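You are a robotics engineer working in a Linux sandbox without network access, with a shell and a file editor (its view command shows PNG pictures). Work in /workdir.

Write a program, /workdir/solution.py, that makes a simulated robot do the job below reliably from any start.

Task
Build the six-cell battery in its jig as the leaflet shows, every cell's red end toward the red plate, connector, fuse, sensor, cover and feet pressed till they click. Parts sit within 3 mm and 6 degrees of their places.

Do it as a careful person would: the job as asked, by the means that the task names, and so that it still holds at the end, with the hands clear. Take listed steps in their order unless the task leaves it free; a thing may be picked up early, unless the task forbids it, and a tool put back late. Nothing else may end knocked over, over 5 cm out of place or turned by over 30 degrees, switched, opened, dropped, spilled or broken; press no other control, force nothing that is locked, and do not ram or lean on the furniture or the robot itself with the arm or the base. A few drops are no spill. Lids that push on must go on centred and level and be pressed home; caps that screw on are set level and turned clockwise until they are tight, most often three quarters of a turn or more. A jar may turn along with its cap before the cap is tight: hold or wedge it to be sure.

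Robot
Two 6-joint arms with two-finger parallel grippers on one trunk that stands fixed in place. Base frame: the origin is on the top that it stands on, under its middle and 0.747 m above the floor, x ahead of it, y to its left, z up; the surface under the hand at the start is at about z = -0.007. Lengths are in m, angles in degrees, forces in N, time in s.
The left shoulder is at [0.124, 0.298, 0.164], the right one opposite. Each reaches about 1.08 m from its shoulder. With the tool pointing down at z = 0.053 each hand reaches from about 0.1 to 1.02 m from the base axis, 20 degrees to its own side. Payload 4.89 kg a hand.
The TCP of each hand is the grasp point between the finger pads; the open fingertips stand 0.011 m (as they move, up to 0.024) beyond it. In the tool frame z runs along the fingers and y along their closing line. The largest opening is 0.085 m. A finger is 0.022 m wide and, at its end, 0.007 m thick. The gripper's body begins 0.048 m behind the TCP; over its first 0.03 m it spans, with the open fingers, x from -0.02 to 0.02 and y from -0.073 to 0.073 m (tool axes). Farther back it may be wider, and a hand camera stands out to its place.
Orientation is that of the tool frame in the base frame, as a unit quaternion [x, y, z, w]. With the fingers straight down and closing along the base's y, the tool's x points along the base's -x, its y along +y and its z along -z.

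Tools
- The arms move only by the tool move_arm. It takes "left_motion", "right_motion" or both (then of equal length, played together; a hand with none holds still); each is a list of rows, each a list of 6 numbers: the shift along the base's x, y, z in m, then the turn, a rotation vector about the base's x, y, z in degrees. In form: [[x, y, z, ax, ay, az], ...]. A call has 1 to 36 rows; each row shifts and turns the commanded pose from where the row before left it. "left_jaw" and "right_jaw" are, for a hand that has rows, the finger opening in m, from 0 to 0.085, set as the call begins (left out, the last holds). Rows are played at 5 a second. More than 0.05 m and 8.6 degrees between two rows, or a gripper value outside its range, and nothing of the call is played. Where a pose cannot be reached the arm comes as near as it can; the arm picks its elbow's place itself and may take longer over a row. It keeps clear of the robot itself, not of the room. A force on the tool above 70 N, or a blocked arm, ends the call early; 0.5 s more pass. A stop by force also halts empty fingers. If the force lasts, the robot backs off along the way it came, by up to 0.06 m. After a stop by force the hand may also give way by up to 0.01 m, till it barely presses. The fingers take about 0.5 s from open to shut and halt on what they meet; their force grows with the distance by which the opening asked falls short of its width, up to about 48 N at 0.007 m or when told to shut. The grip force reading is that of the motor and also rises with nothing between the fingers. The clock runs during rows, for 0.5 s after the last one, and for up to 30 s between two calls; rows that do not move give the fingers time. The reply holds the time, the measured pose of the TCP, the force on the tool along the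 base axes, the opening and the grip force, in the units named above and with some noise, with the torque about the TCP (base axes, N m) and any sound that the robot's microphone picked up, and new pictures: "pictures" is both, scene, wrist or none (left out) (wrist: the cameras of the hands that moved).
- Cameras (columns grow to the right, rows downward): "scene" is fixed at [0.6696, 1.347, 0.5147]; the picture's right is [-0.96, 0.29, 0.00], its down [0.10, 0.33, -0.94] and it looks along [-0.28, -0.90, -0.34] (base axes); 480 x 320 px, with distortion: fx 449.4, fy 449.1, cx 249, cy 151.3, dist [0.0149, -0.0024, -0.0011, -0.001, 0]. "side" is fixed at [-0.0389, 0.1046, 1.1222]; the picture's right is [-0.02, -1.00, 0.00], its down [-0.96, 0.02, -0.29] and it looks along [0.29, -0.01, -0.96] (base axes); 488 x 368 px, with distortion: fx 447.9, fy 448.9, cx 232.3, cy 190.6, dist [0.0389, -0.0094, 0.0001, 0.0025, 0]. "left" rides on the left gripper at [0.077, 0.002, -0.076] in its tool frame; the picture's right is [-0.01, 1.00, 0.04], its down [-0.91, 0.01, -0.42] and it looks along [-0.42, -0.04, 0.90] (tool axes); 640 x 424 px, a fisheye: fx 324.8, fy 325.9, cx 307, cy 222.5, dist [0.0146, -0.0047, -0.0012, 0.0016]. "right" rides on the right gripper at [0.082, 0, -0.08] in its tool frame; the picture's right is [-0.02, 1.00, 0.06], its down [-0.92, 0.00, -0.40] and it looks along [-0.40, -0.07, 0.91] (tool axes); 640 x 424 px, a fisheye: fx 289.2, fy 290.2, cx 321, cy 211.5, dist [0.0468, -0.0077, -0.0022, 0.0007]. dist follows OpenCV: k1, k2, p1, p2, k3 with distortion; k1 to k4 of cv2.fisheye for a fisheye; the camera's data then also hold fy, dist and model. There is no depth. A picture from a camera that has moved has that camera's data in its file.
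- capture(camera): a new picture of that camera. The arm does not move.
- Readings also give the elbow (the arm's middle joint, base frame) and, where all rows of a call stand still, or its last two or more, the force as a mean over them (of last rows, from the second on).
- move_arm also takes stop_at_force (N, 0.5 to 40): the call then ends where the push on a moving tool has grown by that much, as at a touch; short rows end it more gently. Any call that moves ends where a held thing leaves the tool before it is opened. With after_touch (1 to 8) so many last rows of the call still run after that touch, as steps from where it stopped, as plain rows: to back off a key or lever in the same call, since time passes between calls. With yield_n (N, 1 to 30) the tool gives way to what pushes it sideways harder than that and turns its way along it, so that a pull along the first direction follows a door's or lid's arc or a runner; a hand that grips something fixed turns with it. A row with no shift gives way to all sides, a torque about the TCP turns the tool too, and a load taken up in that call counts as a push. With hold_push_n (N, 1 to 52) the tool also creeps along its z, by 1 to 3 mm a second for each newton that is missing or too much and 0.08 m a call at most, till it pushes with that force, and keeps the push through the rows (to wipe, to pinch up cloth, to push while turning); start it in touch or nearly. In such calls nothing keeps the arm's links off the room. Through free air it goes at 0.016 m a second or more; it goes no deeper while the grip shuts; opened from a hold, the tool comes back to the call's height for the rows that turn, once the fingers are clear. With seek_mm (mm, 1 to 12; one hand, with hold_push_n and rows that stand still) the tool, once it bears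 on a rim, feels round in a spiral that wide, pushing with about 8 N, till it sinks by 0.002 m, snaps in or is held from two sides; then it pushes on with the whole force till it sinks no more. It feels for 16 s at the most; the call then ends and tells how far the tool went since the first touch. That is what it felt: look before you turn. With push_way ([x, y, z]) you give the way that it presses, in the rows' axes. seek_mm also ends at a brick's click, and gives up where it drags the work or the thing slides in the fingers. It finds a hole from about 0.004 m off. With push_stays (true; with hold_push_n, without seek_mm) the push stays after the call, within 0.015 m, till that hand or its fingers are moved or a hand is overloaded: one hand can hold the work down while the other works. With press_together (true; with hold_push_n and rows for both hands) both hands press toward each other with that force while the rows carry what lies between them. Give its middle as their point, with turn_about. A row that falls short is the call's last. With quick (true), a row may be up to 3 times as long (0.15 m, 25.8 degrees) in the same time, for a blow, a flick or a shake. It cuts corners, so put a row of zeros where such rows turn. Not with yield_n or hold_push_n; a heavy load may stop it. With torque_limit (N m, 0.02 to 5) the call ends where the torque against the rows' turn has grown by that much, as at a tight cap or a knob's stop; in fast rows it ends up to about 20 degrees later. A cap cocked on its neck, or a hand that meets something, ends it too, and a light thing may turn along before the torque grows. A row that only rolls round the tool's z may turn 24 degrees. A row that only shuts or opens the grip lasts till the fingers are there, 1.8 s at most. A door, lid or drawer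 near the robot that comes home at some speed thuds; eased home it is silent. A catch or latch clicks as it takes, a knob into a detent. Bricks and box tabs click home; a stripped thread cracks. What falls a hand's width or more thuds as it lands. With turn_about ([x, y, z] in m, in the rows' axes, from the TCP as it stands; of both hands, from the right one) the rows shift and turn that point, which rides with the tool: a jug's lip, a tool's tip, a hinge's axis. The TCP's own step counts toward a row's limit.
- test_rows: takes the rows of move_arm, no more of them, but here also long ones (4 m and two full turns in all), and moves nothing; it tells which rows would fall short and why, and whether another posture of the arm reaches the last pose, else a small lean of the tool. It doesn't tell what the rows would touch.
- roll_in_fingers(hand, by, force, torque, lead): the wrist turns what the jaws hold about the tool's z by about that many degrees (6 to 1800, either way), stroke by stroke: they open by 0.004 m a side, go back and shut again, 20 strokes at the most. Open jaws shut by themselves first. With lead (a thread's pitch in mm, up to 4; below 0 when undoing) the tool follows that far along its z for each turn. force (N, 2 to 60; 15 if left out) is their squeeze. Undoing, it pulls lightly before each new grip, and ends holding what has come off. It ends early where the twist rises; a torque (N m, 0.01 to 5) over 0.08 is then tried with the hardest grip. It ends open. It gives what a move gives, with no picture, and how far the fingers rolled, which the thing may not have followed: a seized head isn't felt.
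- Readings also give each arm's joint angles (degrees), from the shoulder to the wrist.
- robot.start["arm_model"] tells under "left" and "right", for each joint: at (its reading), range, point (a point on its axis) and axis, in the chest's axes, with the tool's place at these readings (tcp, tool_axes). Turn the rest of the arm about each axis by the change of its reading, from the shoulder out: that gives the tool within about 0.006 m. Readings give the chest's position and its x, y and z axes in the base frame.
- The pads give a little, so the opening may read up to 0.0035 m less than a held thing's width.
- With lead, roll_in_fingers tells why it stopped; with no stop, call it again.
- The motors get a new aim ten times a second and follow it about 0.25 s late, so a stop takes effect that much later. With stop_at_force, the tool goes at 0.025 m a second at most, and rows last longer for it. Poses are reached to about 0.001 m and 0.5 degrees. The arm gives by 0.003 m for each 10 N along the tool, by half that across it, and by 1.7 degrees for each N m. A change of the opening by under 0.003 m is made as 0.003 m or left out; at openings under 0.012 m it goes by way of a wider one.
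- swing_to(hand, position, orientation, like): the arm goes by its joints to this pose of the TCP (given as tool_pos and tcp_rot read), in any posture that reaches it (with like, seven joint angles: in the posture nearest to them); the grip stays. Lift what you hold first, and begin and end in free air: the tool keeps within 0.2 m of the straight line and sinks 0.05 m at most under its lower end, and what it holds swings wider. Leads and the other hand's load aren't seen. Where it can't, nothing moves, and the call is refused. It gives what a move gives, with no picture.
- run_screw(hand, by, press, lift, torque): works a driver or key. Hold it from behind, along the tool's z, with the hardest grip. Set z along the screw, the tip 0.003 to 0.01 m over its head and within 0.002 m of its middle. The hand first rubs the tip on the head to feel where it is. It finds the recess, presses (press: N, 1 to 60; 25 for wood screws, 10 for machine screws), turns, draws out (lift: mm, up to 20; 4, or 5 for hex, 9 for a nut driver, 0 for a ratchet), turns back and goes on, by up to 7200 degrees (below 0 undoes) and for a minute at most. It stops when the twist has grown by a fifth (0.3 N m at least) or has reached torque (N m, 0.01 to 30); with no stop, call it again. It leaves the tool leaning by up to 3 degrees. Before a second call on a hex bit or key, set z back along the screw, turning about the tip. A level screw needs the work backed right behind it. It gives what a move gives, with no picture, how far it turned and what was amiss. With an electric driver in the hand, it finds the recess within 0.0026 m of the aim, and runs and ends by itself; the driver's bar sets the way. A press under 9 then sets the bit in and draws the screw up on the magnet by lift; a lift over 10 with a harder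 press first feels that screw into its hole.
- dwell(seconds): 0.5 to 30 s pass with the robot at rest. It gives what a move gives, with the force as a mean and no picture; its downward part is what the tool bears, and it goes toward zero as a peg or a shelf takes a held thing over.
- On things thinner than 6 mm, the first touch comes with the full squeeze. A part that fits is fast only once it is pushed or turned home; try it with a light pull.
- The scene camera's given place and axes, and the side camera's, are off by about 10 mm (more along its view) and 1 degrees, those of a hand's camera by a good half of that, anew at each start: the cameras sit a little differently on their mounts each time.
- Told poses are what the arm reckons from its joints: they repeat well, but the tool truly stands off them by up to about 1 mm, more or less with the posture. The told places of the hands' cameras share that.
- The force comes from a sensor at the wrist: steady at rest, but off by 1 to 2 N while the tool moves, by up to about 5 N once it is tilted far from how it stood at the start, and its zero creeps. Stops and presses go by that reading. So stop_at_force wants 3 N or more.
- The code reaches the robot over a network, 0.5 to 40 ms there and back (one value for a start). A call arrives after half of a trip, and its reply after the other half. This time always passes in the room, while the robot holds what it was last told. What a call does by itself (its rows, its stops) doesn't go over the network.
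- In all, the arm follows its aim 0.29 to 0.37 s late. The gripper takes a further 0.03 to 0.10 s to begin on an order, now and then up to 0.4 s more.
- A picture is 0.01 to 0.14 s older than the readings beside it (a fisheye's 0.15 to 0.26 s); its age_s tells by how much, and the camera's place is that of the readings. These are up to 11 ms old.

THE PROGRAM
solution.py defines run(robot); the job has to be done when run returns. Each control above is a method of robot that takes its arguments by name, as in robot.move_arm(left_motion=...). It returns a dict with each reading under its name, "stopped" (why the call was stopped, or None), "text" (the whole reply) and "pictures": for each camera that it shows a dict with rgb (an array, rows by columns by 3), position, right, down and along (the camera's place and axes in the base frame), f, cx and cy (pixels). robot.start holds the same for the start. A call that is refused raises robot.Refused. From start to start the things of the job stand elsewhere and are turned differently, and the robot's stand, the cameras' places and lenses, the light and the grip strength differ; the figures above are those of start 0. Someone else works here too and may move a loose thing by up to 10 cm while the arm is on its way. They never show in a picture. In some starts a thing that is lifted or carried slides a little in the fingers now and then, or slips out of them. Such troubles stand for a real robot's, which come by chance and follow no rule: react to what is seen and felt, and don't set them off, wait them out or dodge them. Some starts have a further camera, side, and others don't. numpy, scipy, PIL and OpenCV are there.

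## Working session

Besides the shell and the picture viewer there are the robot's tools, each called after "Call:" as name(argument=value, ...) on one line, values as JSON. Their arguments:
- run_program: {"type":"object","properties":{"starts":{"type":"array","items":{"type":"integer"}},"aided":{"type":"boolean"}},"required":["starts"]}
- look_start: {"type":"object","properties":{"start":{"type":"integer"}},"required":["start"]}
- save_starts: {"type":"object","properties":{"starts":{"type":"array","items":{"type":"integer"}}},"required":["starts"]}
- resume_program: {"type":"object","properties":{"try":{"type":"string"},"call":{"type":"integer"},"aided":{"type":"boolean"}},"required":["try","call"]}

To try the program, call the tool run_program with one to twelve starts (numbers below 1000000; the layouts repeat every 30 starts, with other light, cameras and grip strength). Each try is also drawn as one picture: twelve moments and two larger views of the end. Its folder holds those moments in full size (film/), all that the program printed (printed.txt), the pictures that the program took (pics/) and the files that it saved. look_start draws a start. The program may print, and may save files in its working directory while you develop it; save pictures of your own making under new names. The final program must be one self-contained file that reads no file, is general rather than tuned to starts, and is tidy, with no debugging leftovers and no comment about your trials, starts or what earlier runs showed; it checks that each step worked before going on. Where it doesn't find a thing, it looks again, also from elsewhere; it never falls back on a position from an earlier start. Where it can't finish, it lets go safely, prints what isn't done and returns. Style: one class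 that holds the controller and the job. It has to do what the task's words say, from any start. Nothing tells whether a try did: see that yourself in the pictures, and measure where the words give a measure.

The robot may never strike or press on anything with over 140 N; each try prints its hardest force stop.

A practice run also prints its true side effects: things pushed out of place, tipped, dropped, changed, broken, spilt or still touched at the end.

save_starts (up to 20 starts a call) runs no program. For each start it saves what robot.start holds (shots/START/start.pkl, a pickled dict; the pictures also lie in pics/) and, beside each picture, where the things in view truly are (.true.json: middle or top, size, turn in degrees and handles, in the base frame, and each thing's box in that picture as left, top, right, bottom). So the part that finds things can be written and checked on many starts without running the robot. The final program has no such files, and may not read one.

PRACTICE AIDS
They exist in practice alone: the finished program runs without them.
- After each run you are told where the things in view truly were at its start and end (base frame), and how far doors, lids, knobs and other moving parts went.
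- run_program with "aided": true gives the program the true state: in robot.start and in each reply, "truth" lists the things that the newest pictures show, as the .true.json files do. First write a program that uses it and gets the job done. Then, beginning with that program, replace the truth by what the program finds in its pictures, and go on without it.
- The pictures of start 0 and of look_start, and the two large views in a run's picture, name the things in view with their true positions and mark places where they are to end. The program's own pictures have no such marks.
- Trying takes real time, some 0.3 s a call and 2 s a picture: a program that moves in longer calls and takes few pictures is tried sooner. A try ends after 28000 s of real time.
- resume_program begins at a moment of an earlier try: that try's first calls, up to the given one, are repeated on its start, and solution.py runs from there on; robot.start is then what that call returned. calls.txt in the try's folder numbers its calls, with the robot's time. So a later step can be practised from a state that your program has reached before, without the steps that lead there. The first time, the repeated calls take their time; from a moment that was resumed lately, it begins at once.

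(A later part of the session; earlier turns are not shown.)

```bash
cd /workdir && cat src/a_kin.py src/b_shape.py src/c_parts.py
```

```text
"""Builds the six-cell battery in its jig with a two-armed robot.

The hand cameras are calibrated on the jig, the bench is surveyed, and every
part is located by fitting its edge model to close pictures.  Parts that can't
go straight to their seats are first moved, turned or stood up on a free spot.
Lengths are in metres and angles in degrees; part drawings are in millimetres.
"""
import contextlib
import itertools
from types import SimpleNamespace as Record

import cv2
import numpy as np
from scipy import ndimage
from scipy.optimize import linear_sum_assignment
from scipy.spatial import ConvexHull
from scipy.spatial.transform import Rotation

# ---------------------------------------------------------------- geometry

MM = 0.001
EX, EY, EZ = np.eye(3)
DOWN = np.diag([-1.0, 1.0, -1.0])
CORNERS = np.array(list(itertools.product((-1.0, 1.0), repeat=3)))


def turn(axis, degrees=1.0):
    return Rotation.from_rotvec(np.radians(degrees) * np.asarray(axis, float)).as_matrix()


def turn_between(first, second):
    """The rotation vector, in degrees, that takes one pose's axes to another's."""
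    return Rotation.from_matrix(second[:3, :3] @ first[:3, :3].T).as_rotvec(degrees=True)


def pose(place=(0, 0, 0), axes=np.eye(3)):
    """A 4 x 4 pose, or a stack of them."""
    result = np.zeros(np.broadcast_shapes(np.shape(place)[:-1], np.shape(axes)[:-2]) + (4, 4))
    result[..., :3, :3], result[..., :3, 3], result[..., 3, 3] = axes, place, 1
    return result


def inverse(frame):
    return np.linalg.inv(frame)


def shifted(frame, shift):
    return pose(frame[..., :3, 3] + shift, frame[..., :3, :3])


def nudged(frame, step):
    """The pose shifted by step[:3] mm and turned about its origin by step[3:6] degrees."""
    return pose(frame[..., :3, 3] + step[..., :3] * MM, turn(step[..., 3:6]) @ frame[..., :3, :3])


def step_between(first, second):
    return np.r_[(second - first)[:3, 3] / MM, turn_between(first, second)]


def scaled(frame, factor):
    return frame * [factor, factor, factor, 1]


def placed(frame, points):
    origin = frame[:3, 3] if frame.ndim == 2 else frame[..., None, :3, 3]
    return np.asarray(points) @ np.swapaxes(frame[..., :3, :3], -1, -2) + origin


def unit(vector):
    return vector / (np.linalg.norm(vector, axis=-1, keepdims=True) + 1e-12)


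def dot(first, second):
    return (first * second).sum(-1)


def heading(vector):
    return np.degrees(np.arctan2(vector[..., 1], vector[..., 0]))


def wrapped(degrees):
    return (degrees + 180) % 360 - 180


def segment_gap(a0, a1, b0, b1):
    """The distance between segments a and b."""
    u, v, w = a1 - a0, b1 - b0, a0 - b0
    uu, uv, vv, uw, vw = dot(u, u) + 1e-12, dot(u, v), dot(v, v) + 1e-12, dot(u, w), dot(v, w)
    s = np.clip((uv * vw - vv * uw) / (uu * vv - uv * uv + 1e-15), 0, 1)
    t = np.clip((uv * s + vw) / vv, 0, 1)
    s = np.clip((uv * t - uw) / uu, 0, 1)
    return np.linalg.norm(w + u * s[..., None] - v * t[..., None], axis=-1)


def box_gap(points, frame, half):
    """The signed distance of points from a box."""
    excess = np.abs((points - frame[:3, 3]) @ frame[:3, :3]) - half
    return np.linalg.norm(np.maximum(excess, 0), axis=-1) + np.minimum(excess.max(-1), 0)


# ---------------------------------------------------------------- the arms

SIDE = {"left": 1.0, "right": -1.0}
OTHER = {"left": "right", "right": "left"}
BASE = {hand: np.array([0.06, 0.42 * side, 0.1638]) for hand, side in SIDE.items()}
UPPER_ARM, FOREARM, WRIST_OFFSET, WRIST_LINK, TOOL_LENGTH = 0.425, 0.392, 0.134, 0.1, 0.242
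JOINT_LOW = np.array([-165, -90, 14, -60, 22, -171])
JOINT_HIGH = np.array([165, 108, 161, 268, 158, 171])
LINK_RADII = np.array([0.071, 0.063, 0.041, 0.06, 0.035, 0.041, 0.036, 0.038, 0.014, 0.007, 0.006, 0.006])
LINK_BULK = np.array([0.079, 0.065, 0.05, 0.06, 0.045, 0.048, 0.048, 0.045, 0.022, 0.03, 0.013, 0.013])
POST = np.array([[[[0, 0, -0.05], [0, 0, 0.034]], [[0.052, 0, 0.098], [-0.09, 0, 0.098]], [[0, 0, 0.094], [-0.158, 0, 0.8]]]])
POST_RADII, POST_BULK = np.array([0.031, 0.005, 0.0]), np.array([0.057, 0.031, 0.025])
SELF_MARGIN, ARMS_APART = 0.025, 0.075
PARK_JOINTS = [(pan, -22, 112, 90, 90, 0) for pan in (0, -30, -70, 35, -120, 70)]
WIDEST = 0.085
PAD_WIDTH, PAD_THICKNESS, PAD_LENGTH = 0.022, 0.0075, 0.0375


def tip_reach(opening):
    """How far the fingertips stand beyond the TCP."""
    return np.interp(opening, (0, 0.008, 0.018, 0.026, 0.035, 0.045, 0.055, 0.063, 0.07, 0.078, 0.0853),
                     (0.0241, 0.0243, 0.0242, 0.0238, 0.023, 0.0217, 0.0198, 0.0179, 0.0159, 0.0132, 0.0104))


def arm_state(hand, tools, opening=WIDEST):
    """Joint angles and link segments of an arm, elbow up, for a stack of tool poses."""
    tools = np.asarray(tools).reshape(-1, 4, 4)
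    side, base = SIDE[hand], BASE[hand]
    x, y, z, tcp = (tools[:, :3, k] for k in range(4))
    wrist3 = tcp - TOOL_LENGTH * z
    radius = np.maximum(np.linalg.norm((wrist3 - base)[:, :2], axis=1), WRIST_OFFSET)
    pan = np.radians(heading(wrist3 - base)) + side * np.arcsin(WRIST_OFFSET / radius)
    ahead = np.stack([np.cos(pan), np.sin(pan), 0 * pan], 1)
    inward = side * np.cross(ahead, EZ)
    pitch = np.arctan2(-dot(z, ahead), -z[:, 2])
    link = ahead * np.cos(pitch)[:, None] - EZ * np.sin(pitch)[:, None]
    wrist2 = wrist3 - WRIST_LINK * link
    out, up = dot(wrist2 - base, ahead), (wrist2 - base)[:, 2]
    bend = np.arccos(np.clip((out ** 2 + up ** 2 - UPPER_ARM ** 2 - FOREARM ** 2) / (2 * UPPER_ARM * FOREARM), -1, 1))
    lift = np.arctan2(out, up) - np.arctan2(FOREARM * np.sin(bend), UPPER_ARM + FOREARM * np.cos(bend))
    swing = np.arccos(np.clip(dot(z, inward), -1, 1))
    roll = np.arctan2(side * dot(np.cross(link, x), z), -dot(link, x))
    joints = np.degrees(np.stack([-side * pan, lift, bend, lift + bend - pitch, swing, roll], 1))
    root = np.broadcast_to(base, tcp.shape)
    elbow = root + UPPER_ARM * (ahead * np.sin(lift)[:, None] + EZ * np.cos(lift)[:, None])
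    spread = (opening / 2 + 0.002) * y
    knuckles = 0.057 * y
    tip = tcp + (tip_reach(opening) - 0.008) * z
    links = [(root - 0.16 * EZ, root + 0.02 * EZ),
             (root + 0.038 * inward, root + 0.158 * inward),
             (root + 0.138 * inward, elbow + 0.138 * inward),
             (elbow + 0.027 * inward, elbow + 0.147 * inward),
             (elbow + 0.007 * inward, wrist2 - 0.127 * inward),
             (wrist2 - 0.147 * inward, wrist2 - 0.007 * inward),
             (wrist2 - 0.02 * link, wrist3),
             (wrist3 - 0.02 * z, tcp - 0.09 * z),
             (tcp - 0.057 * z - knuckles, tcp - 0.057 * z + knuckles),
             (tcp - 0.1 * z + 0.04 * x, tcp - 0.098 * z + 0.082 * x),
             (tcp - 0.03 * z + spread, tip + spread),
             (tcp - 0.03 * z - spread, tip - spread)]
    return joints, np.array(links).transpose(2, 0, 1, 3)


def tool_poses(hand, joints):
    """The tool poses for a stack of joint angles."""
    side = SIDE[hand]
    pan, lift, bend, wrist, swing, roll = np.radians(joints).T[..., None]
    ahead = EX * np.cos(pan) - side * EY * np.sin(pan)
    inward, pitch = side * np.cross(ahead, EZ), lift + bend - wrist
    link = ahead * np.cos(pitch) - EZ * np.sin(pitch)
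    z = inward * np.cos(swing) - np.sin(swing) * (ahead * np.sin(pitch) + EZ * np.cos(pitch))
    x = side * np.sin(roll) * np.cross(z, link) - link * np.cos(roll)
    place = (BASE[hand] + ahead * (UPPER_ARM * np.sin(lift) + FOREARM * np.sin(lift + bend))
             + EZ * (UPPER_ARM * np.cos(lift) + FOREARM * np.cos(lift + bend))
             + WRIST_OFFSET * inward + WRIST_LINK * link + TOOL_LENGTH * z)
    return pose(place, np.stack([x, np.cross(z, x), z], -1))


def link_gaps(links, radii, others, other_radii):
    """The gaps between each of a stack of arms' links and each of some other links."""
    gaps = segment_gap(links[:, :, None, 0], links[:, :, None, 1], others[:, None, :, 0], others[:, None, :, 1])
    return gaps - radii[:, None] - other_radii


def arm_gap(hand, tools, other_tools, opening=WIDEST):
    return link_gaps(arm_state(hand, tools, opening)[1][:, 2:], LINK_RADII[2:], arm_state(OTHER[hand], other_tools)[1], LINK_RADII).min((1, 2))


def robot_clearance(hand, tools, other_tools, opening=WIDEST):
    """For each tool pose, the room left to the robot's own parts; negative out of reach."""
    joints, links = arm_state(hand, tools, opening)
    gap = np.min([link_gaps(links[:, 5:], LINK_RADII[5:], links[:, :3], LINK_RADII[:3]).min((1, 2)),
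                  link_gaps(links[:, 3:], LINK_RADII[3:], POST, POST_RADII).min((1, 2)), arm_gap(hand, tools, other_tools, opening)], 0)
    return np.where(((joints > JOINT_LOW) & (joints < JOINT_HIGH)).all(1), gap - SELF_MARGIN, -1.0)


def robot_balls(hand, tool, other_tool):
    """Middles and radii of balls that fill what a hand's camera may see of the post and the arms."""
    links = np.vstack([POST[0], arm_state(hand, tool)[1][0, :6], arm_state(OTHER[hand], other_tool)[1][0]])
    return np.linspace(links[:, 0], links[:, 1], 12).reshape(-1, 3), np.tile(np.r_[POST_BULK, LINK_BULK[:6], LINK_BULK], 12)


def rows_through(start, targets):
    """The rows, rounded as the robot rounds them, that lead through poses; and where they end."""
    rows = []
    for target in targets:
        count = max(np.linalg.norm((target - start)[:3, 3]) / 0.045, np.linalg.norm(turn_between(start, target)) / 8, 1)
        for left in range(int(np.ceil(count)), 0, -1):
            step = (step_between(start, target) / left).round(1)
            rows.append(np.r_[step[:3] * MM, step[3:]].tolist())
            start = nudged(start, step)
    return rows, start


def arc(hand, start, goal):
    """Tool poses, about a row apart, along which the joints turn evenly and the height changes evenly."""
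    ends = arm_state(hand, [start, goal])[0]
    path = tool_poses(hand, np.linspace(*ends, 40))
    twists = np.degrees(Rotation.from_matrix(path[1:, :3, :3] @ path[:-1, :3, :3].transpose(0, 2, 1)).magnitude())
    effort = np.r_[0, np.maximum(np.linalg.norm(np.diff(path[:, :3, 3], axis=0), axis=1) / 0.043, twists / 7.8).cumsum()]
    shares = np.interp(np.linspace(0, effort[-1], int(effort[-1]) + 2), effort, np.linspace(0, 1, 40))[1:-1]
    path = tool_poses(hand, ends[0] + shares[:, None] * (ends[1] - ends[0]))
    path[:, 2, 3] = start[2, 3] + shares * (goal[2, 3] - start[2, 3])
    return np.concatenate([path, [goal]])


# ---------------------------------------------------------------- solid models

MAP_CORNER, MAP_SHAPE = np.array([-0.3, -1.0]), (2000, 1300)


def block(xs, ys, zs, bevel=0.0):
    """The corners of a box, bevelled round its bottom; a bare number spans both ways."""
    xs, ys = (np.array(span if np.ndim(span) else (-span, span), float) for span in (xs, ys))
    inset = np.array([bevel, -bevel]) / 2
    return np.array(list(itertools.product(xs, ys, (zs[0] + bevel, zs[1])))
                    + list(itertools.product(xs + inset, ys + inset, zs[:1])))


def drum(rings, along=2, sides=24):
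    """The corners of a round solid, from the (place, radius) of its rings."""
    angles = np.arange(sides) * 2 * np.pi / sides
    points = [(radius * np.cos(a), radius * np.sin(a), place) for place, radius in rings for a in angles]
    return np.roll(points, along - 2, axis=1)


def outline(xs, ys, z):
    return np.array([(xs[i], ys[k], z) for i, k in ((0, 0), (1, 0), (1, 1), (0, 1), (0, 0))])


def lattice(xs, ys, zs, step):
    """Evenly spread points over three spans; a bare number is a single place."""
    lines = [np.linspace(*span, int(abs(span[1] - span[0]) / step) + 2) if np.ndim(span) else [span] for span in (xs, ys, zs)]
    return np.array(list(itertools.product(*lines)), float)


def inside(planes, points):
    return (points @ planes[:, :3].T + planes[:, 3]).max(-1) < 0


def build_model(solids, marks=(), prints=(), scale=1.0, piece=4.0, faces=(np.eye(3),), origin=(0, 0, 0)):
    """Edge pieces and coloured surface points of a union of convex (colour, corners) solids.

    Marks are lines, and prints are (colour, outline) rectangles, drawn as on a top face
    and then turned onto each of the faces.  Only the first and the last colour are looked for.
    """
    hulls = [ConvexHull(corners) for _, corners in solids]
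    planes = [np.unique(hull.equations.round(7), axis=0) for hull in hulls]
    patch = sum(hull.area for hull in hulls) / 160
    palette = solids[0][0], (prints or solids)[-1][0]
    pieces, samples = [], []
    chance = np.random.default_rng(0)

    def cut(start, end, fewest):
        count = max(int(np.linalg.norm(end - start) / piece + 0.6), fewest)
        return [(start + (end - start) * (k + 0.5) / count, (end - start) / count) for k in range(count)]

    for index, ((colour, corners), hull) in enumerate(zip(solids, hulls)):
        others = [(solids[k][0], planes[k]) for k in range(len(solids)) if k != index]
        for face, neighbours in enumerate(hull.neighbors):
            for k, neighbour in enumerate(neighbours):
                first, second = hull.equations[[face, neighbour], :3]
                if neighbour < face or first @ second > 0.9999:
                    continue
                beside = 0.02 * unit(np.array([first - second, second - first])) + 0.002 * unit(first + second)
                for middle, span in cut(*corners[np.delete(hull.simplices[face], k)], 0):
                    buried = any(inside(other, np.vstack([middle + beside, middle + 0.02 * unit(first + second)])).all()
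                                 or (name == colour and inside(other, middle + beside).any()) for name, other in others)
                    if not buried:
                        pieces.append((middle, span, first, second))
        triangles = corners[hull.simplices]
        areas = np.linalg.norm(np.cross(triangles[:, 1] - triangles[:, 0], triangles[:, 2] - triangles[:, 0]), axis=1) / 2
        for face in np.searchsorted(areas.cumsum(), np.arange(patch / 2, 0.999 * hull.area, patch)):
            point, normal = chance.dirichlet((1.3, 1.3, 1.3)) @ triangles[face], hull.equations[face, :3]
            printed = [name for name, rim in prints if normal[2] > 0.9 and (rim[0] < point)[:2].all() and (point < rim[2])[:2].all()]
            if colour in palette and not any(inside(other, point + 0.02 * normal) for _, other in others):
                samples.append(((printed + [colour])[0], point, normal))
    for line, face in itertools.product(list(marks) + [rim for _, rim in prints], faces):
        for start, end in zip(line, line[1:]):
            pieces += [(face @ middle, face @ span, face @ EZ, face @ EZ) for middle, span in cut(start, end, 1)]
    size = scale * MM
    middles, spans, firsts, seconds = map(np.array, zip(*pieces))
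    colours, points, normals = map(np.array, zip(*samples))
    bodies = [(corners - origin) * size for _, corners in solids]
    bend = dot(firsts, seconds)
    return Record(middles=(middles - origin) * size, spans=spans * size, firsts=firsts, seconds=seconds,
                  smooth=(bend > 0.85) & (bend < 0.9999), colours=palette,
                  tones=(colours != solids[0][0]).astype(int), points=(points - origin) * size,
                  normals=normals, patch=patch, bodies=bodies, corners=np.vstack(bodies), half=np.vstack(bodies).max(0),
                  planes=[np.c_[each[:, :3], (each[:, 3] + each[:, :3] @ origin) * size] for each in planes])


def stamp(relief, model, frame):
    """Raises a height map, with one cell to the millimetre, to the top of a model."""
    for corners, planes in zip(model.bodies, model.planes):
        cells = (placed(frame, corners)[:, :2] - MAP_CORNER) / MM
        (x0, y0), (x1, y1) = np.clip([cells.min(0), cells.max(0) + 2], 0, MAP_SHAPE[::-1]).astype(int)
        planes = planes @ np.linalg.inv(frame)
        spots = np.stack(np.meshgrid(np.arange(x0, x1), np.arange(y0, y1)), -1) * MM + MAP_CORNER
        rise = np.where(np.abs(planes[:, 2]) < 1e-6, 1e-6, planes[:, 2])
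        heights = -(spots @ planes[:, :2].T + planes[:, 3]) / rise
        top, bottom = heights[..., rise > 0].min(-1), heights[..., rise < 0].max(-1)
        relief[y0:y1, x0:x1] = np.maximum(relief[y0:y1, x0:x1], np.where(top > bottom, top, -1))


def under(chart, points):
    """The values of a map of the bench under points."""
    cells = np.clip((points[..., :2] - MAP_CORNER) / MM + 0.5, 0, np.array(MAP_SHAPE[::-1]) - 1).astype(int)
    return chart[cells[..., 1], cells[..., 0]]


def widened(chart, reach):
    """The largest value within so many cells."""
    return cv2.dilate(chart, cv2.getStructuringElement(cv2.MORPH_ELLIPSE, (2 * reach + 1,) * 2))


def gripper_solids(opening):
    """Pads, fingers, linkage and palm in the tool frame, in millimetres."""
    gap, tip = opening / 2 / MM, tip_reach(opening) / MM
    pad = block(11, (gap, gap + PAD_THICKNESS / MM), (tip - PAD_LENGTH / MM, tip))
    finger = np.vstack([block(7, (gap + 7, gap + 11.5), (tip - 8, tip - 7)), block(8, (gap + 7, gap + 15), (tip - 39, tip - 38))])
    linkage = np.vstack([block(15, (gap + 2, gap + 22), (tip - 40, tip - 38.5)), block(20, (0, 0.4 * gap + 57), (-75, tip - 62))])
    return [("black", corners * [1, side, 1]) for side in (1, -1) for corners in (pad, finger, linkage)] + [
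        ("black", block(38, 45, (-100, -66)))]


def pad_model():
    """The lines that the hand camera sees on the pads of the open fingers."""
    lines = [np.roll(outline((44.22, 49.38), (-26.61, 7.78), 11), 1, axis=1),
             np.array([(8, 42.82, 11.01), (-11.03, 42.82, 11.01), (-11.03, 42.82, -20)])]
    face = turn(EY, 90)
    return build_model(gripper_solids(WIDEST)[-1:], [(line * [1, side, 1]) @ face for line in lines for side in (1, -1)], faces=[face])


def overlap(first, second):
    """Whether two parts would take up much the same room."""
    return any(np.mean(box_gap(placed(a.frame, a.kind.model.points), b.frame, b.kind.model.half) < 2 * MM) > 0.4
               for a, b in ((first, second), (second, first)))


def gripper_points(*openings):
    """Points, in the tool frame, on whatever of the gripper may meet the bench first."""
    points = [lattice((-38, 38), (-45, 45), -66, 20)]
    for opening in openings:
        gap, tip = opening / 2 / MM, tip_reach(opening) / MM
        finger = np.vstack([lattice((-11, 11), (gap, gap + 7.5), tip, 4.5), lattice((-11, 11), (gap + 1, gap + 11), tip - 7, 8),
                            lattice((-11, 11), (gap + 1, gap + 12), tip - 18, 12), lattice((-15, 15), (gap + 2, gap + 22), tip - 38, 16),
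                            lattice((-20, 20), 0.4 * gap + 57, tip - 62, 21)])
        points += [finger, finger * [1, -1, 1]]
    return np.vstack(points) * MM


def grasp_set(grips):
    """Tool poses in a part's frame, with their widths and merits; a group shares one orientation."""
    found = []
    leans = [0, 180] + [side * lean for side in (1, -1) for lean in (15, 30, 37, 45, 60, 75, 90, 105, 120, 135, 150)]
    for group, ((across, width, length, span, liking), flip, lean) in enumerate(itertools.product(grips, (0, 180), leans)):
        axes = across @ turn(EY, lean) @ turn(EZ, flip) @ DOWN
        face = lattice((-length, length), 0, span, 0.7 * MM) @ across.T
        sideways, _, depth = (face @ axes).T
        wanted = min(min(2 * length, PAD_WIDTH) * np.ptp(span) * 0.75, 130 * MM * MM)
        for offset in MM * np.array([0, -2, 2, -4, 4, -6, 6, -8, 8, -10, 10, -13, 13, -20, 20, -30, 30, -45, 45]):
            strip = np.abs(sideways - offset) < PAD_WIDTH / 2 - MM
            for bite in MM * np.r_[3, 4, 4.6, 5.3, 6:10, 10.5:17:1.5] if strip.any() and abs(offset) < 1.5 * np.abs(sideways).max() else ():
                tip = depth[strip].min() + bite
                touched = strip & (depth < tip)
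                share = touched.mean() * 2 * length * np.ptp(span) / wanted
                if share > 0.15 and (bite > 0.0045 or lean % 90 == 0):
                    merit = (liking + min(share, 1) ** 0.5 - 20 * abs(sideways[touched].mean() - offset)
                             - 12 * np.linalg.norm(face[touched, :2].mean(0)))
                    found.append((pose(axes @ (offset, 0, tip - tip_reach(width)), axes), width, merit, group))
    return Record(**dict(zip(("frames", "widths", "merits", "groups"), map(np.array, zip(*found)))))


def headroom(relief, tools, points):
    """For each tool pose, how far the lowest of its points stays above a height map."""
    points = placed(tools, points)
    return (points[..., 2] - under(relief, points)).min(-1)


# ---------------------------------------------------------------- the kit, at its nominal size

JIG_HALF, TRAY_HALF = np.array([139.62, 54.59]), np.array([139.7, 129.7])
JIG_HEIGHT, TRAY_HEIGHT = 0.010, 0.006
JIG_LABEL = (-75.36, 75.36), (-51.54, -38.2)
BAYS, ROWS, CHANNEL = (-71.3, 0, 71.3), (-16.3, 5.3), 21.6
STEPS = (("shell",), ("minus plate", "link plate", "plus plate"), ("board", "connector", "fuse", "sensor"),
         ("cell",), ("cover",), ("foot",))

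# hue, its latitude, and the ranges of saturation and of brightness on a face that looks up
COLOURS = {"blue": (205, 14, 0.35, 1, 0.35, 3), "red": (0, 12, 0.4, 1, 0.35, 3), "orange": (26, 9, 0.35, 1, 0.5, 3),
           "yellow": (54, 12, 0.45, 1, 0.45, 3), "cream": (55, 22, 0.13, 0.34, 0.65, 3), "green": (128, 28, 0.14, 1, 0.2, 0.85),
           "white": (0, 180, 0, 0.15, 0.68, 3), "paper": (0, 180, 0, 0.15, 0.72, 3), "grey": (0, 180, 0, 0.11, 0.4, 0.9),
           "metal": (0, 180, 0, 0.25, 0.25, 1.15), "slate": (0, 180, 0, 0.15, 0.1, 0.62), "black": (0, 180, 0, 0.25, 0, 0.48)}
SIDE_LIGHT = 0.55


def jig_model(scale=1.0):
    """The jig, from the middle of its top face; x runs to the plus end, y to the back."""
    solids = [("orange", block(*JIG_HALF, (-9, 0)))]
    for mirror in CORNERS[1::2]:
        solids += [("black", block((113.28, 119.26), (13.58, 35.54), (0, 3.8)) * mirror),
                   ("black", block((97.3, 113.28), (29.56, 35.54), (0, 3.8)) * mirror)]
    return build_model(solids, [outline(*JIG_LABEL, 0.1)], scale=scale, piece=7)


def tray_model(hand):
    """The tray on that hand's side with its empty nests, from the middle of its top face."""
    if hand == "left":
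        nests = [block(6.5, 3.5, (0, 3)) + (x, y, 0) for x in (-90, -30, 30, 90) for y in (-67.5, -108)]
    else:
        nests = [block(2.9, 3, (0, 5)) + (41.8 * k + x, y, 0) for k in np.arange(-2.5, 3) for x in (-9, 9) for y in (41, 91)]
        nests += [block(6, 6, (0, 8)) + (x, -20, 0) for x in (40, 95)]
        nests += [block(3.3, 7.3, (0, 3)) + (x, -20, 0) for x in (-100.2, -20)]
        nests += [block(3.3, 7.3, (0, 3)) + (x, -85, 0) for x in (-99.2, -71, -23.1, -7, 38.9, 51.1)]
    return build_model([("white", block(*TRAY_HALF, (-6, 0)))] + [("grey", nest) for nest in nests], piece=7)


def leaflet_model():
    """The leaflet on its stand, from the middle of its front edge on the table."""
    sheet = block(204, (0, 290), (-2, 0)) @ turn(EX, 60.7).T + (0, 0, 2)
    return build_model([("white", sheet), ("grey", block(204, (2, 186), (0, 3)))], piece=12)


def surroundings(jig):
    """Boxes, as (pose, half sizes), that hold the wall behind the bench and the conveyor on its right."""
    return [(jig @ pose((0, 0.94, 0)), np.array([2, 0.5, 2])), (jig @ pose((1.29, 0.2, 0)), np.array([0.5, 0.55, 2]))]


def shell_solids():
    walls = [block(112.4, 28.95, (0, 2)), block(110, (15.13, 17.18), (1, 10.9))]
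    for side in (1, -1):
        post = np.vstack([block((102.9, 109.1), (17.5, 25.7), (1, 16.4)), block((104.7, 107.3), (19.3, 23.9), (16.4, 19))])
        walls += [block(112.4, (26.04, 28.95), (0, 10.9)) * [1, side, 1], post * [side, 1, 1],
                  block((109.45, 112.4), 28.95, (0, 10.9)) * [side, 1, 1]]
    walls += [block((bay - 32.9, bay + 32.9), (-6.62, -4.41), (1, 9.6)) for bay in BAYS]
    walls += [block(xs, (16, 27), (1, 10.1))
              for xs in ((-87.6, -84.3), (-3.15, 3.45), (32.6, 39.6), (56.45, 63.65), (76.4, 79.9))]
    return [("slate", wall) for wall in walls]


def part_kinds(scale):
    """What is known of each kind of part, in a frame at its middle with z up as it is fitted.

    rests: attitudes in which it lies; twins: turns that leave it the same; flips: turns that leave
    its outline the same; sign: the lettered patch, with its normal, that tells those apart;
    grips: (axes with y as the closing line, width, half length and span in z of the gripped face, liking);
    seats: (x, y, height of its bottom, heading) in the shell; crown: where it is pressed.
    """
    level, half_turn = np.eye(3), turn(EZ, 180)
    lying, on_end, lengthwise = turn(EX, 90), turn(EY, 90), turn(EZ, -90)
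    kinds = {}

    def add(name, solids, grips, seats, rests=(level,), twins=(level,), flips=(level,), sign=None, clicks=False, crown=None, **drawing):
        rise = max(corners[:, 2].max() for _, corners in solids) / 2
        size = scale * MM
        kinds[name] = Record(
            name=name, colour=solids[0][0], model=build_model(solids, scale=scale, origin=rise * EZ, **drawing),
            rests=rests, twins=twins, flips=flips, sign=sign and ((sign[0] - rise * EZ) * size, sign[1]), clicks=clicks,
            crown=(rise * EZ if crown is None else crown - rise * EZ) * size,
            grasps=grasp_set([(axes, width * size, length * size, np.array(span) * size, liking)
                              for axes, width, length, span, liking in grips]),
            seats=[pose(np.array([x, y, z + rise - 9.5]) * size, turn(EZ, way)) for x, y, z, way in seats])

    arm = np.array([(1.2, -1.2, 2.3), (3.8, -1.2, 2.3), (3.8, 1.2, 2.3), (1.2, 1.2, 2.3)])
    add("shell", shell_solids(), [(level, 58, 60, (-9.5, 1.5), 0)], [(0, 0, 0, 0)], flips=(level, half_turn), crown=(0, CHANNEL, 10.9), piece=6,
        marks=[arm @ turn(EZ, way) + (bay + 20, y, 0) for way in (0, 90, 180, 270) for bay in BAYS for y in (-15.63, 6.36)])
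    for name, colour, places in (("minus", "black", (-106.9,)), ("link", "white", (-35.65, 35.65)), ("plus", "red", (106.9,))):
        add(name + " plate", [(colour, block(20.05, 2.5, (0, 17), 2)), ("metal", block(17.2, 2.55, (4.5, 14.8)))],
            [(level, 5, 20, (-6.5, 8.5), 0), (lengthwise, 40.1, 2.5, (-6.5, 8.5), -0.3), (lying, 17, 19, (-1.9, 1.9), -0.5)],
            [(x, -5.5, 2.5, 90) for x in places],
            rests=(level, lying), twins=(level, half_turn), flips=(level, turn(EY, 180)), piece=3)
    add("board", [("grey", block(40.1, 3.95, (0, 4), 1.6)), ("grey", block(39.1, 0.8, (17.9, 18))),
                  ("green", block(39.1, 0.8, (3.5, 17.95)))],
        [(level, 3, 39, (-4, 9), 0), (lengthwise, 80.2, 3.95, (-8, -5), -0.6)], [(-43.7, CHANNEL, 2.5, 0)],
        rests=(level, turn(EX, 100)), twins=(level, half_turn))
    for name, colour, half, height, x, flips, sign in (
            ("connector", "cream", 14.05, 21, 18, (0, 180), (lattice((-9, 9), (-1.2, 1.2), 21, 0.6), EZ)),
            ("fuse", "orange", 8, 17.5, 48, (0, 90, 180, 270), (lattice((-4, 4), 3.95, (12.5, 15), 0.6), EY)),
            ("sensor", "yellow", 6, 17.5, 70, (0, 180), (lattice((-3.5, 3.5), 3.95, (12.5, 15), 0.6), EY))):
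        span = 1.6 - height / 2, height / 2
        add(name, [(colour, block(half, 3.95, (0, height), 1.6))],
            [(level, 7.9, half, span, 0), (lengthwise, 2 * half, 3.95, span, -0.3), (lying, height, half - 1, (-3.1, 3.1), -0.4)],
            [(x, CHANNEL, 2.5, 0)],
            rests=(level, lying, on_end), twins=(level, half_turn), flips=[turn(EY, flip) for flip in flips],
            sign=sign, clicks=True, piece=2.5)
    add("cell", [("blue", drum([(-32, 9.13), (18.3, 9.13)], 0) + 9.13 * EZ), ("red", drum([(18.3, 9.13), (32, 9.13)], 0) + 9.13 * EZ)],
        [(lengthwise, 65, 6, (-2.1, 7.9), 0), (level, 18.2, 32, (-3.1, -0.9), -0.3)], [(x, y, 2.7, 0) for y in ROWS[::-1] for x in BAYS],
        twins=[turn(EX, roll) for roll in range(-45, 46, 15)], piece=4.5)
    hole = np.roll(drum([(12.3, 3.2), (12.3, 3.2)], sides=8), 1, axis=0)[:9]
    add("cover", [("slate", block(112.35, 28.9, (0, 12.25)))], [(level, 58, 60, (-6.1, 6.1), 0)], [(0, 0, 11.2, 0)],
        flips=(level, half_turn), clicks=True, piece=6, prints=[("paper", outline((-60.18, 60.18), (-24.22, 12.07), 12.3))],
        marks=[outline((3, 33), (17.3, 25.9), 12.3)] + [hole + (x, CHANNEL, 0) for x in (-93, 93)])
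    add("foot", [("grey", drum([(7.3, 7), (15.3, 6.9)], sides=16)), ("slate", drum([(0, 2.2), (2, 3), (7.3, 3)], sides=12))],
        [(turn(EZ, way), 13.6, 4, (-0.35, 7.35), 0) for way in range(0, 180, 45)], [(x, CHANNEL, 16.4, 0) for x in (-93, 93)],
        rests=(level, turn(EY, 90), turn(EY, 57)), twins=[turn(EZ, way) for way in range(0, 360, 45)], clicks=True, piece=3)
    return kinds
```

```bash
cd /workdir && cat src/d_vis.py
```

```text
# ---------------------------------------------------------------- cameras and model fitting

def project(view, points, camera=None):
    """Fisheye pixels of points in the base frame."""
    camera = view.camera if camera is None else camera
    local = (points - camera[:3, 3]) @ camera[:3, :3]
    radius = np.sqrt(local[..., 0] ** 2 + local[..., 1] ** 2) + 1e-12
    angle = np.minimum(np.arctan2(radius, local[..., 2]), 1.6)
    square, k = angle * angle, view.distortion
    bent = angle * (1 + square * (k[0] + square * (k[1] + square * (k[2] + square * k[3]))))
    return local[..., :2] * (bent / radius)[..., None] * view.focal + view.centre


def sight_lines(view, pixels):
    """Unit rays through pixels, in the camera's axes."""
    plain = (pixels - view.centre) / view.focal
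    bent = np.linalg.norm(plain, axis=-1) + 1e-12
    angle, k = bent, view.distortion
    for _ in range(8):
        square = angle * angle
        angle = bent / (1 + square * (k[0] + square * (k[1] + square * (k[2] + square * k[3]))))
    return np.concatenate([plain * (np.sin(angle) / bent)[..., None], np.cos(angle)[..., None]], -1)


def sample(image, pixels, mode=cv2.INTER_LINEAR):
    """The image's values at pixels of any shape; zero outside it."""
    flat = pixels.reshape(-1, 2)
    grid = np.zeros((len(flat) // 1024 + 1, 1024, 2), np.float32)
    grid.reshape(-1, 2)[:len(flat)] = flat
    values = cv2.remap(image, grid, None, mode).reshape((-1,) + image.shape[2:])
    return values[:len(flat)].reshape(pixels.shape[:-1] + image.shape[2:])


def altered(record, **changes):
    return Record(**{**vars(record), **changes})


def blank_out(view, corners, margin):
    """Marks the pixels behind a convex body as hidden."""
    starts, ends = (corners[each] for each in np.triu_indices(len(corners), 1))
    points = corners if len(corners) > 24 else np.linspace(starts, ends, 9).reshape(-1, 3)
    points = points[unit(points - view.camera[:3, 3]) @ view.camera[:3, 2] > 0.15]
    if len(points) > 2:
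        hull = cv2.convexHull(project(view, points).round().astype(np.int32))
        cv2.fillConvexPoly(view.clear, hull, 0)
        cv2.polylines(view.clear, [hull], True, 0, 2 * margin + 1)


def frame_view(view, mount, margin=2):
    """Sets a view's camera pose and marks the pixels that are lit and not taken up by the robot."""
    view.camera = view.told @ mount
    circle = np.linalg.norm(project(view, turn(EY, 63) @ EZ, pose()) - view.centre)
    view.lit = cv2.circle(np.zeros(view.image.shape[:2], np.uint8), tuple(map(int, view.centre)), int(circle), 1, -1)
    view.lit = np.pad(view.lit[4:-4, 4:-4], 4)
    view.clear = view.lit.copy()
    for _, corners in gripper_solids(view.opening):
        blank_out(view, placed(view.tool, corners * MM), margin)
    points, radii = robot_balls(view.hand, view.tool, view.other)
    ranges = np.linalg.norm(points - view.camera[:3, 3], axis=1)
    ahead = (points - view.camera[:3, 3]) @ view.camera[:3, 2] > 0.1 * ranges
    for pixel, share in zip(project(view, points[ahead]), (radii / ranges)[ahead]):
        cv2.circle(view.clear, tuple(map(int, pixel)), int(1.05 * view.focal[0] * np.arcsin(min(share, 0.7))), 0, -1)
    return view


def visible_edges(model, eye):
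    """Which edge pieces face an eye that is given in the model's frame."""
    first, second = dot(eye - model.middles, model.firsts) > 0, dot(eye - model.middles, model.seconds) > 0
    return np.where(model.smooth, first != second, first | second)


def hidden_by(model, eye, points):
    """Which points the model hides from an eye, all in the model's frame."""
    rays = eye - points
    starts = points + 0.15 * MM * unit(rays)
    hidden = np.zeros(len(points), bool)
    for planes in model.planes:
        height, rate = starts @ planes[:, :3].T + planes[:, 3] + 1e-6, rays @ planes[:, :3].T + 1e-15
        enter = np.where(rate < 0, -height / rate, 0).max(1)
        leave = np.where(rate > 0, -height / rate, 1).min(1)
        hidden |= enter < leave
    return hidden


def edges_in_sight(view, camera, model, frame, blockers=()):
    """Middles and spans, in the model's frame, of the edge pieces that a view shows."""
    eye = placed(np.linalg.inv(frame), camera[:3, 3])
    keep = visible_edges(model, eye)
    middles, spans = model.middles[keep], model.spans[keep]
    keep = np.abs(dot(unit(spans), unit(eye - middles))) < 0.95
    if len(model.planes) > 1:
        keep &= ~hidden_by(model, eye, middles)
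    for other, other_frame in blockers:
        back = inverse(other_frame)
        keep &= ~hidden_by(other, placed(back, camera[:3, 3]), placed(back @ frame, middles))
    keep &= sample(view.clear, project(view, placed(frame, middles), camera)) > 0
    return middles[keep], spans[keep]


def measure_edges(view, camera, middles, spans, window):
    """Finds the picture's edge near each piece: its plane of sight, strength and offset in pixels."""
    centre = project(view, middles, camera)
    run = project(view, middles + spans / 2, camera) - project(view, middles - spans / 2, camera)
    across = unit(run[:, ::-1] * [-1, 1])
    offsets = np.arange(-window - 2, window + 2.1, 0.5)
    pixels = (centre[:, None, None] + np.linspace(-0.4, 0.4, 5)[:, None, None] * run[:, None, None]
              + offsets[:, None] * across[:, None, None])
    profile = sample(view.image, pixels, cv2.INTER_CUBIC).mean(1)
    slope = 2 * np.linalg.norm(ndimage.gaussian_filter1d(profile, 1.0, axis=1, order=1), axis=2)
    before, here, after = slope[:, :-2], slope[:, 1:-1], slope[:, 2:]
    peaks = (here > before) & (here >= after) & (np.abs(offsets[1:-1]) <= window)
    merit = peaks * np.sqrt(np.maximum(here - 1.0, 0)) * np.exp(-0.8 * (offsets[1:-1] / window) ** 2)
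    best = np.arange(len(merit)), merit.argmax(1)
    offset = offsets[1:-1][best[1]] + 0.25 * (before - after)[best] / np.minimum((before - 2 * here + after)[best], -1e-6)
    strength = np.where(merit[best] > 0, np.clip((here[best] - 1.5) / 4.0, 0, 1), 0)
    offset = np.where(strength > 0, offset, 0)
    found = centre + offset[:, None] * across
    return unit(np.cross(sight_lines(view, found - unit(run)), sight_lines(view, found + unit(run)))), strength, offset


def fit_edges(scene, spread, windows, start=None):
    """Fits parameters so that models lie on the pictures' edges.

    scene(parameters) lists (view, camera pose, model, model pose, things in front), and
    spread says how far each parameter is expected to lie from zero.  Returns the
    parameters and, for each entry, the share of its edges that the picture bears out.
    """
    spread = np.asarray(spread, float)
    values = np.zeros(len(spread)) if start is None else np.array(start, float)

    def observe(window):
        found = []
        for view, camera, model, frame, blockers in scene(values):
            middles, spans = edges_in_sight(view, camera, model, frame, blockers)
            found.append((middles,) + measure_edges(view, camera, placed(frame, middles), spans @ frame[:3, :3].T, window))
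        return found

    def misses(trial, found):
        return np.concatenate([dot(unit(placed(inverse(camera) @ frame, middles)), planes) * view.focal[0]
                               for (view, camera, _, frame, _), (middles, planes, _, _) in zip(scene(trial), found)])

    for window in windows:
        found = observe(window)
        miss, strength = misses(values, found), np.concatenate([each[2] for each in found])
        slopes = np.array([(misses(values + step, found) - miss) / 0.01 for step in 0.01 * np.eye(len(values))]).T
        step = np.zeros(len(values))
        for softness in (1.0, 0.5, 0.25, 0.2):
            weight = strength / (1 + ((miss + slopes @ step) / (softness * window)) ** 2)
            normal = slopes.T @ (slopes * weight[:, None]) + np.diag(spread ** -2)
            step = -np.linalg.solve(normal, slopes.T @ (weight * miss) + values / spread ** 2)
        values = values + step
    support = [np.sum(strength * np.exp(-offset ** 2)) / (len(strength) + 1) for _, _, strength, offset in observe(2.5)]
    return values, np.array(support)


# ---------------------------------------------------------------- telling parts from the bench

TABLE, TRAY, JIG, PLINTH = 1, 2, 3, 4
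GROUND_SPREAD = {TABLE: (0.05, 0.2, 0.13), TRAY: (0.025, 0.13, 0.05), JIG: (0.07, 0.18, 0.1), PLINTH: (0.05, 0.2, 0.15)}


def greenness(image):
    return (image[..., 1] - image[..., 0]) / (image[..., 1] + image[..., 0] + 5)


def likeness(name, shades, light=1.0):
    """How well hue, saturation and brightness agree with a named colour, from 0 to 1."""
    hue, latitude, dullest, richest, darkest, brightest = COLOURS[name]
    hues, saturations, values = shades[..., 0], shades[..., 1], shades[..., 2] / light
    misfit = (np.maximum(np.abs(wrapped(hues - hue)) - latitude, 0) / 7) ** 2
    misfit += ((saturations - np.clip(saturations, dullest, richest)) / (0.05 + 0.12 * dullest)) ** 2
    misfit += (np.log(values / np.clip(values, darkest, brightest)) / 0.28) ** 2
    return np.exp(-misfit / 2)


def usual_colour(image, region):
    """The smooth colour of a region, continued beyond it."""
    small = cv2.resize(np.dstack([image * region[..., None], region.astype(np.float32)]), None,
                       fx=0.25, fy=0.25, interpolation=cv2.INTER_AREA)
    filled = small + 0.01 * cv2.GaussianBlur(small, (0, 0), 5) + 1e-6 * np.r_[np.median(image[region][::7], 0), 1]
    smooth = cv2.medianBlur((filled[..., :3] / filled[..., 3:] + 0.49).astype(np.uint8), 27)
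    return cv2.resize(smooth.astype(np.float32), region.shape[::-1])


def weigh_pixels(view, balance, paint, busy):
    """Works out each pixel's colour, how unlike the bare bench it is, and the run of the edges."""
    image = cv2.GaussianBlur(view.image, (0, 0), 0.8)
    view.shades = cv2.cvtColor(image * balance + 4, cv2.COLOR_RGB2HSV)
    bleached = (image.max(-1) > 220) & (view.shades[..., 1] < 0.17) | (image.min(-1) > 220)
    view.shades[bleached, :2] = COLOURS["cream"][0], 0.11
    green, value, plain = greenness(image * balance), view.shades[..., 2], (view.clear > 0) & ~busy
    view.bench = paint > 0
    table = value[plain & (paint == TABLE)]
    value /= 2.2 * np.median(table) if len(table) > 500 else np.percentile(value, 90)
    view.odd = np.zeros_like(value)
    white = np.percentile(np.r_[value[plain & (paint == TRAY)], 1], 80)
    for ground, typical in ((TABLE, green > 0.04), (TRAY, (value > 0.68 * white) & (view.shades[..., 1] < 0.2)),
                            (JIG, green < -0.04), (PLINTH, (value < 0.6) & (view.shades[..., 1] < 0.25))):
        here = paint == ground
        region = here & plain & typical
        if region.sum() > 30:
            change = np.log((image[here] + 6) / (usual_colour(image, region)[here] + 6))
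            tint, darker, lighter = GROUND_SPREAD[ground]
            light = change.mean(1)
            misfit = (change.std(1) / tint) ** 2 + (light / np.where(light < 0, darker, lighter)) ** 2
            view.odd[here] = np.clip((misfit - 1.5) / 5, 0, 1)
    vivid = np.max([likeness(name, view.shades[busy]) for name in ("blue", "yellow")], 0) ** 4
    view.odd[busy] *= np.where(paint[busy] == TRAY, np.clip(-20 * green[busy] - 0.5, vivid, 1), vivid)
    view.sure = np.where(busy, view.odd, 1)
    across, down = (cv2.Sobel(image, -1, *order) / (8 * np.sqrt(image + 20)) for order in ((1, 0), (0, 1)))
    energy = dot(across, across) + dot(down, down)
    view.grain = np.dstack([dot(across, across) - dot(down, down), 2 * dot(across, down)])
    view.grain /= (cv2.dilate(energy, np.ones((3, 3))) + 0.06)[..., None]


def discount(view, model, frame):
    """Takes the pixels that a fitted part accounts for as no sign of anything else."""
    rest = altered(view, clear=np.ones_like(view.clear))
    blank_out(rest, placed(frame, CORNERS * model.half if len(model.bodies) > 2 else model.corners), 2)
    here = rest.clear == 0
    view.odd[here] *= 1 - np.max([likeness(name, view.shades[here], light) for name in model.colours for light in (SIDE_LIGHT, 1)], 0)
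    view.sure[here] = np.maximum(view.odd[here], 0.25)


def pose_scores(model, frames, views):
    """For a stack of poses: the evidence for the model there, and its share of the most there could be."""
    evidence, most, weights = np.zeros(len(frames)), 1e-9, 1e-9
    some = np.random.default_rng(0).permutation(len(model.middles))[:200]
    lengths = np.linalg.norm(model.spans[some], axis=1) / MM * len(model.middles) / len(some)
    for view in views:
        eyes = ((view.camera[:3, 3] - frames[:, :3, 3])[:, None] @ frames[:, :3, :3])[:, 0]
        slants = unit(eyes) @ model.normals.T
        owner, index = np.nonzero(slants > 0.05)
        pixels = project(view, placed(frames, model.points)[owner, index])
        tones = (model.tones + 2 * (frames[:, 2, :3] @ model.normals.T > 0.7))[owner, index]
        faces = owner, model.patch * slants[owner, index], sample(view.clear, pixels), np.choose(tones, sample(view.marks, pixels).T)
        first, second = (eyes @ normals[some].T > dot(normals, model.middles)[some] for normals in (model.firsts, model.seconds))
        owner, index = np.nonzero(np.where(model.smooth[some], first != second, first | second))
        pixels, ahead = (project(view, placed(frames, points[some])[owner, index])
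                         for points in (model.middles, model.middles + 0.1 * model.spans))
        (u, v), grain = unit(ahead - pixels).T, sample(view.grain, pixels)
        edges = (owner, lengths[index] * np.where((first != second)[owner, index], 3, 1.2), grain[:, 2],
                 (grain[:, 0] * (v * v - u * u) - 2 * grain[:, 1] * u * v - 0.25) / 0.75)
        weight = 1 / np.median(dot(eyes, eyes))
        weights += weight
        for owner, area, seen, agreement in (faces, edges):
            evidence += weight * np.bincount(owner, area * seen * agreement, len(frames))
            most += weight * np.bincount(owner, area * (0.3 + 0.7 * seen), len(frames))
    return evidence / weights, evidence / most


def marked(view, model, spot, others):
    """A cut-out of a view round a spot, scored for the model's two colours, with other parts left out."""
    view = altered(view, clear=view.clear.copy())
    for other, frame in others:
        blank_out(view, placed(frame, other.corners if len(other.bodies) < 3 else CORNERS * other.half), 0)
    pixels = project(view, spot + CORNERS * (model.half.max() * np.array([1.2, 1.2, 0]) + 0.025))
    (x0, y0), (x1, y1) = np.clip([pixels.min(0), pixels.max(0)], [[0], [2]], np.array(view.clear.shape[::-1]) - [[2], [0]]).astype(int)
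    image, shades, odd, sure, clear, grain = (each[y0:y1, x0:x1] for each in (
        view.image, view.shades, view.odd, view.sure, view.clear, view.grain))
    tones = [likeness(name, shades, light) * np.maximum(0.7 + 1.1 * odd, 1.3 * (name == "paper")) - 0.7 - 0.1 * sure
             for light in (SIDE_LIGHT, 1.0) for name in model.colours]
    return altered(view, image=image, clear=clear, centre=view.centre - (x0, y0), marks=np.float32(np.dstack(tones)),
                   grain=np.float32(np.dstack([grain, clear * (0.2 + 0.8 * sure)])))


def lettering(sign, frame, view):
    """How strongly a patch on a part is patterned in a view; nothing where it can't be seen."""
    points, normal = placed(frame, sign[0]), frame[:3, :3] @ sign[1]
    pixels = project(view, points)
    if unit(view.camera[:3, 3] - points[0]) @ normal < 0.25 or sample(view.clear, pixels).min() == 0:
        return 0.0
    return np.log(sample(view.image, pixels) + 25).std(0).mean()
```

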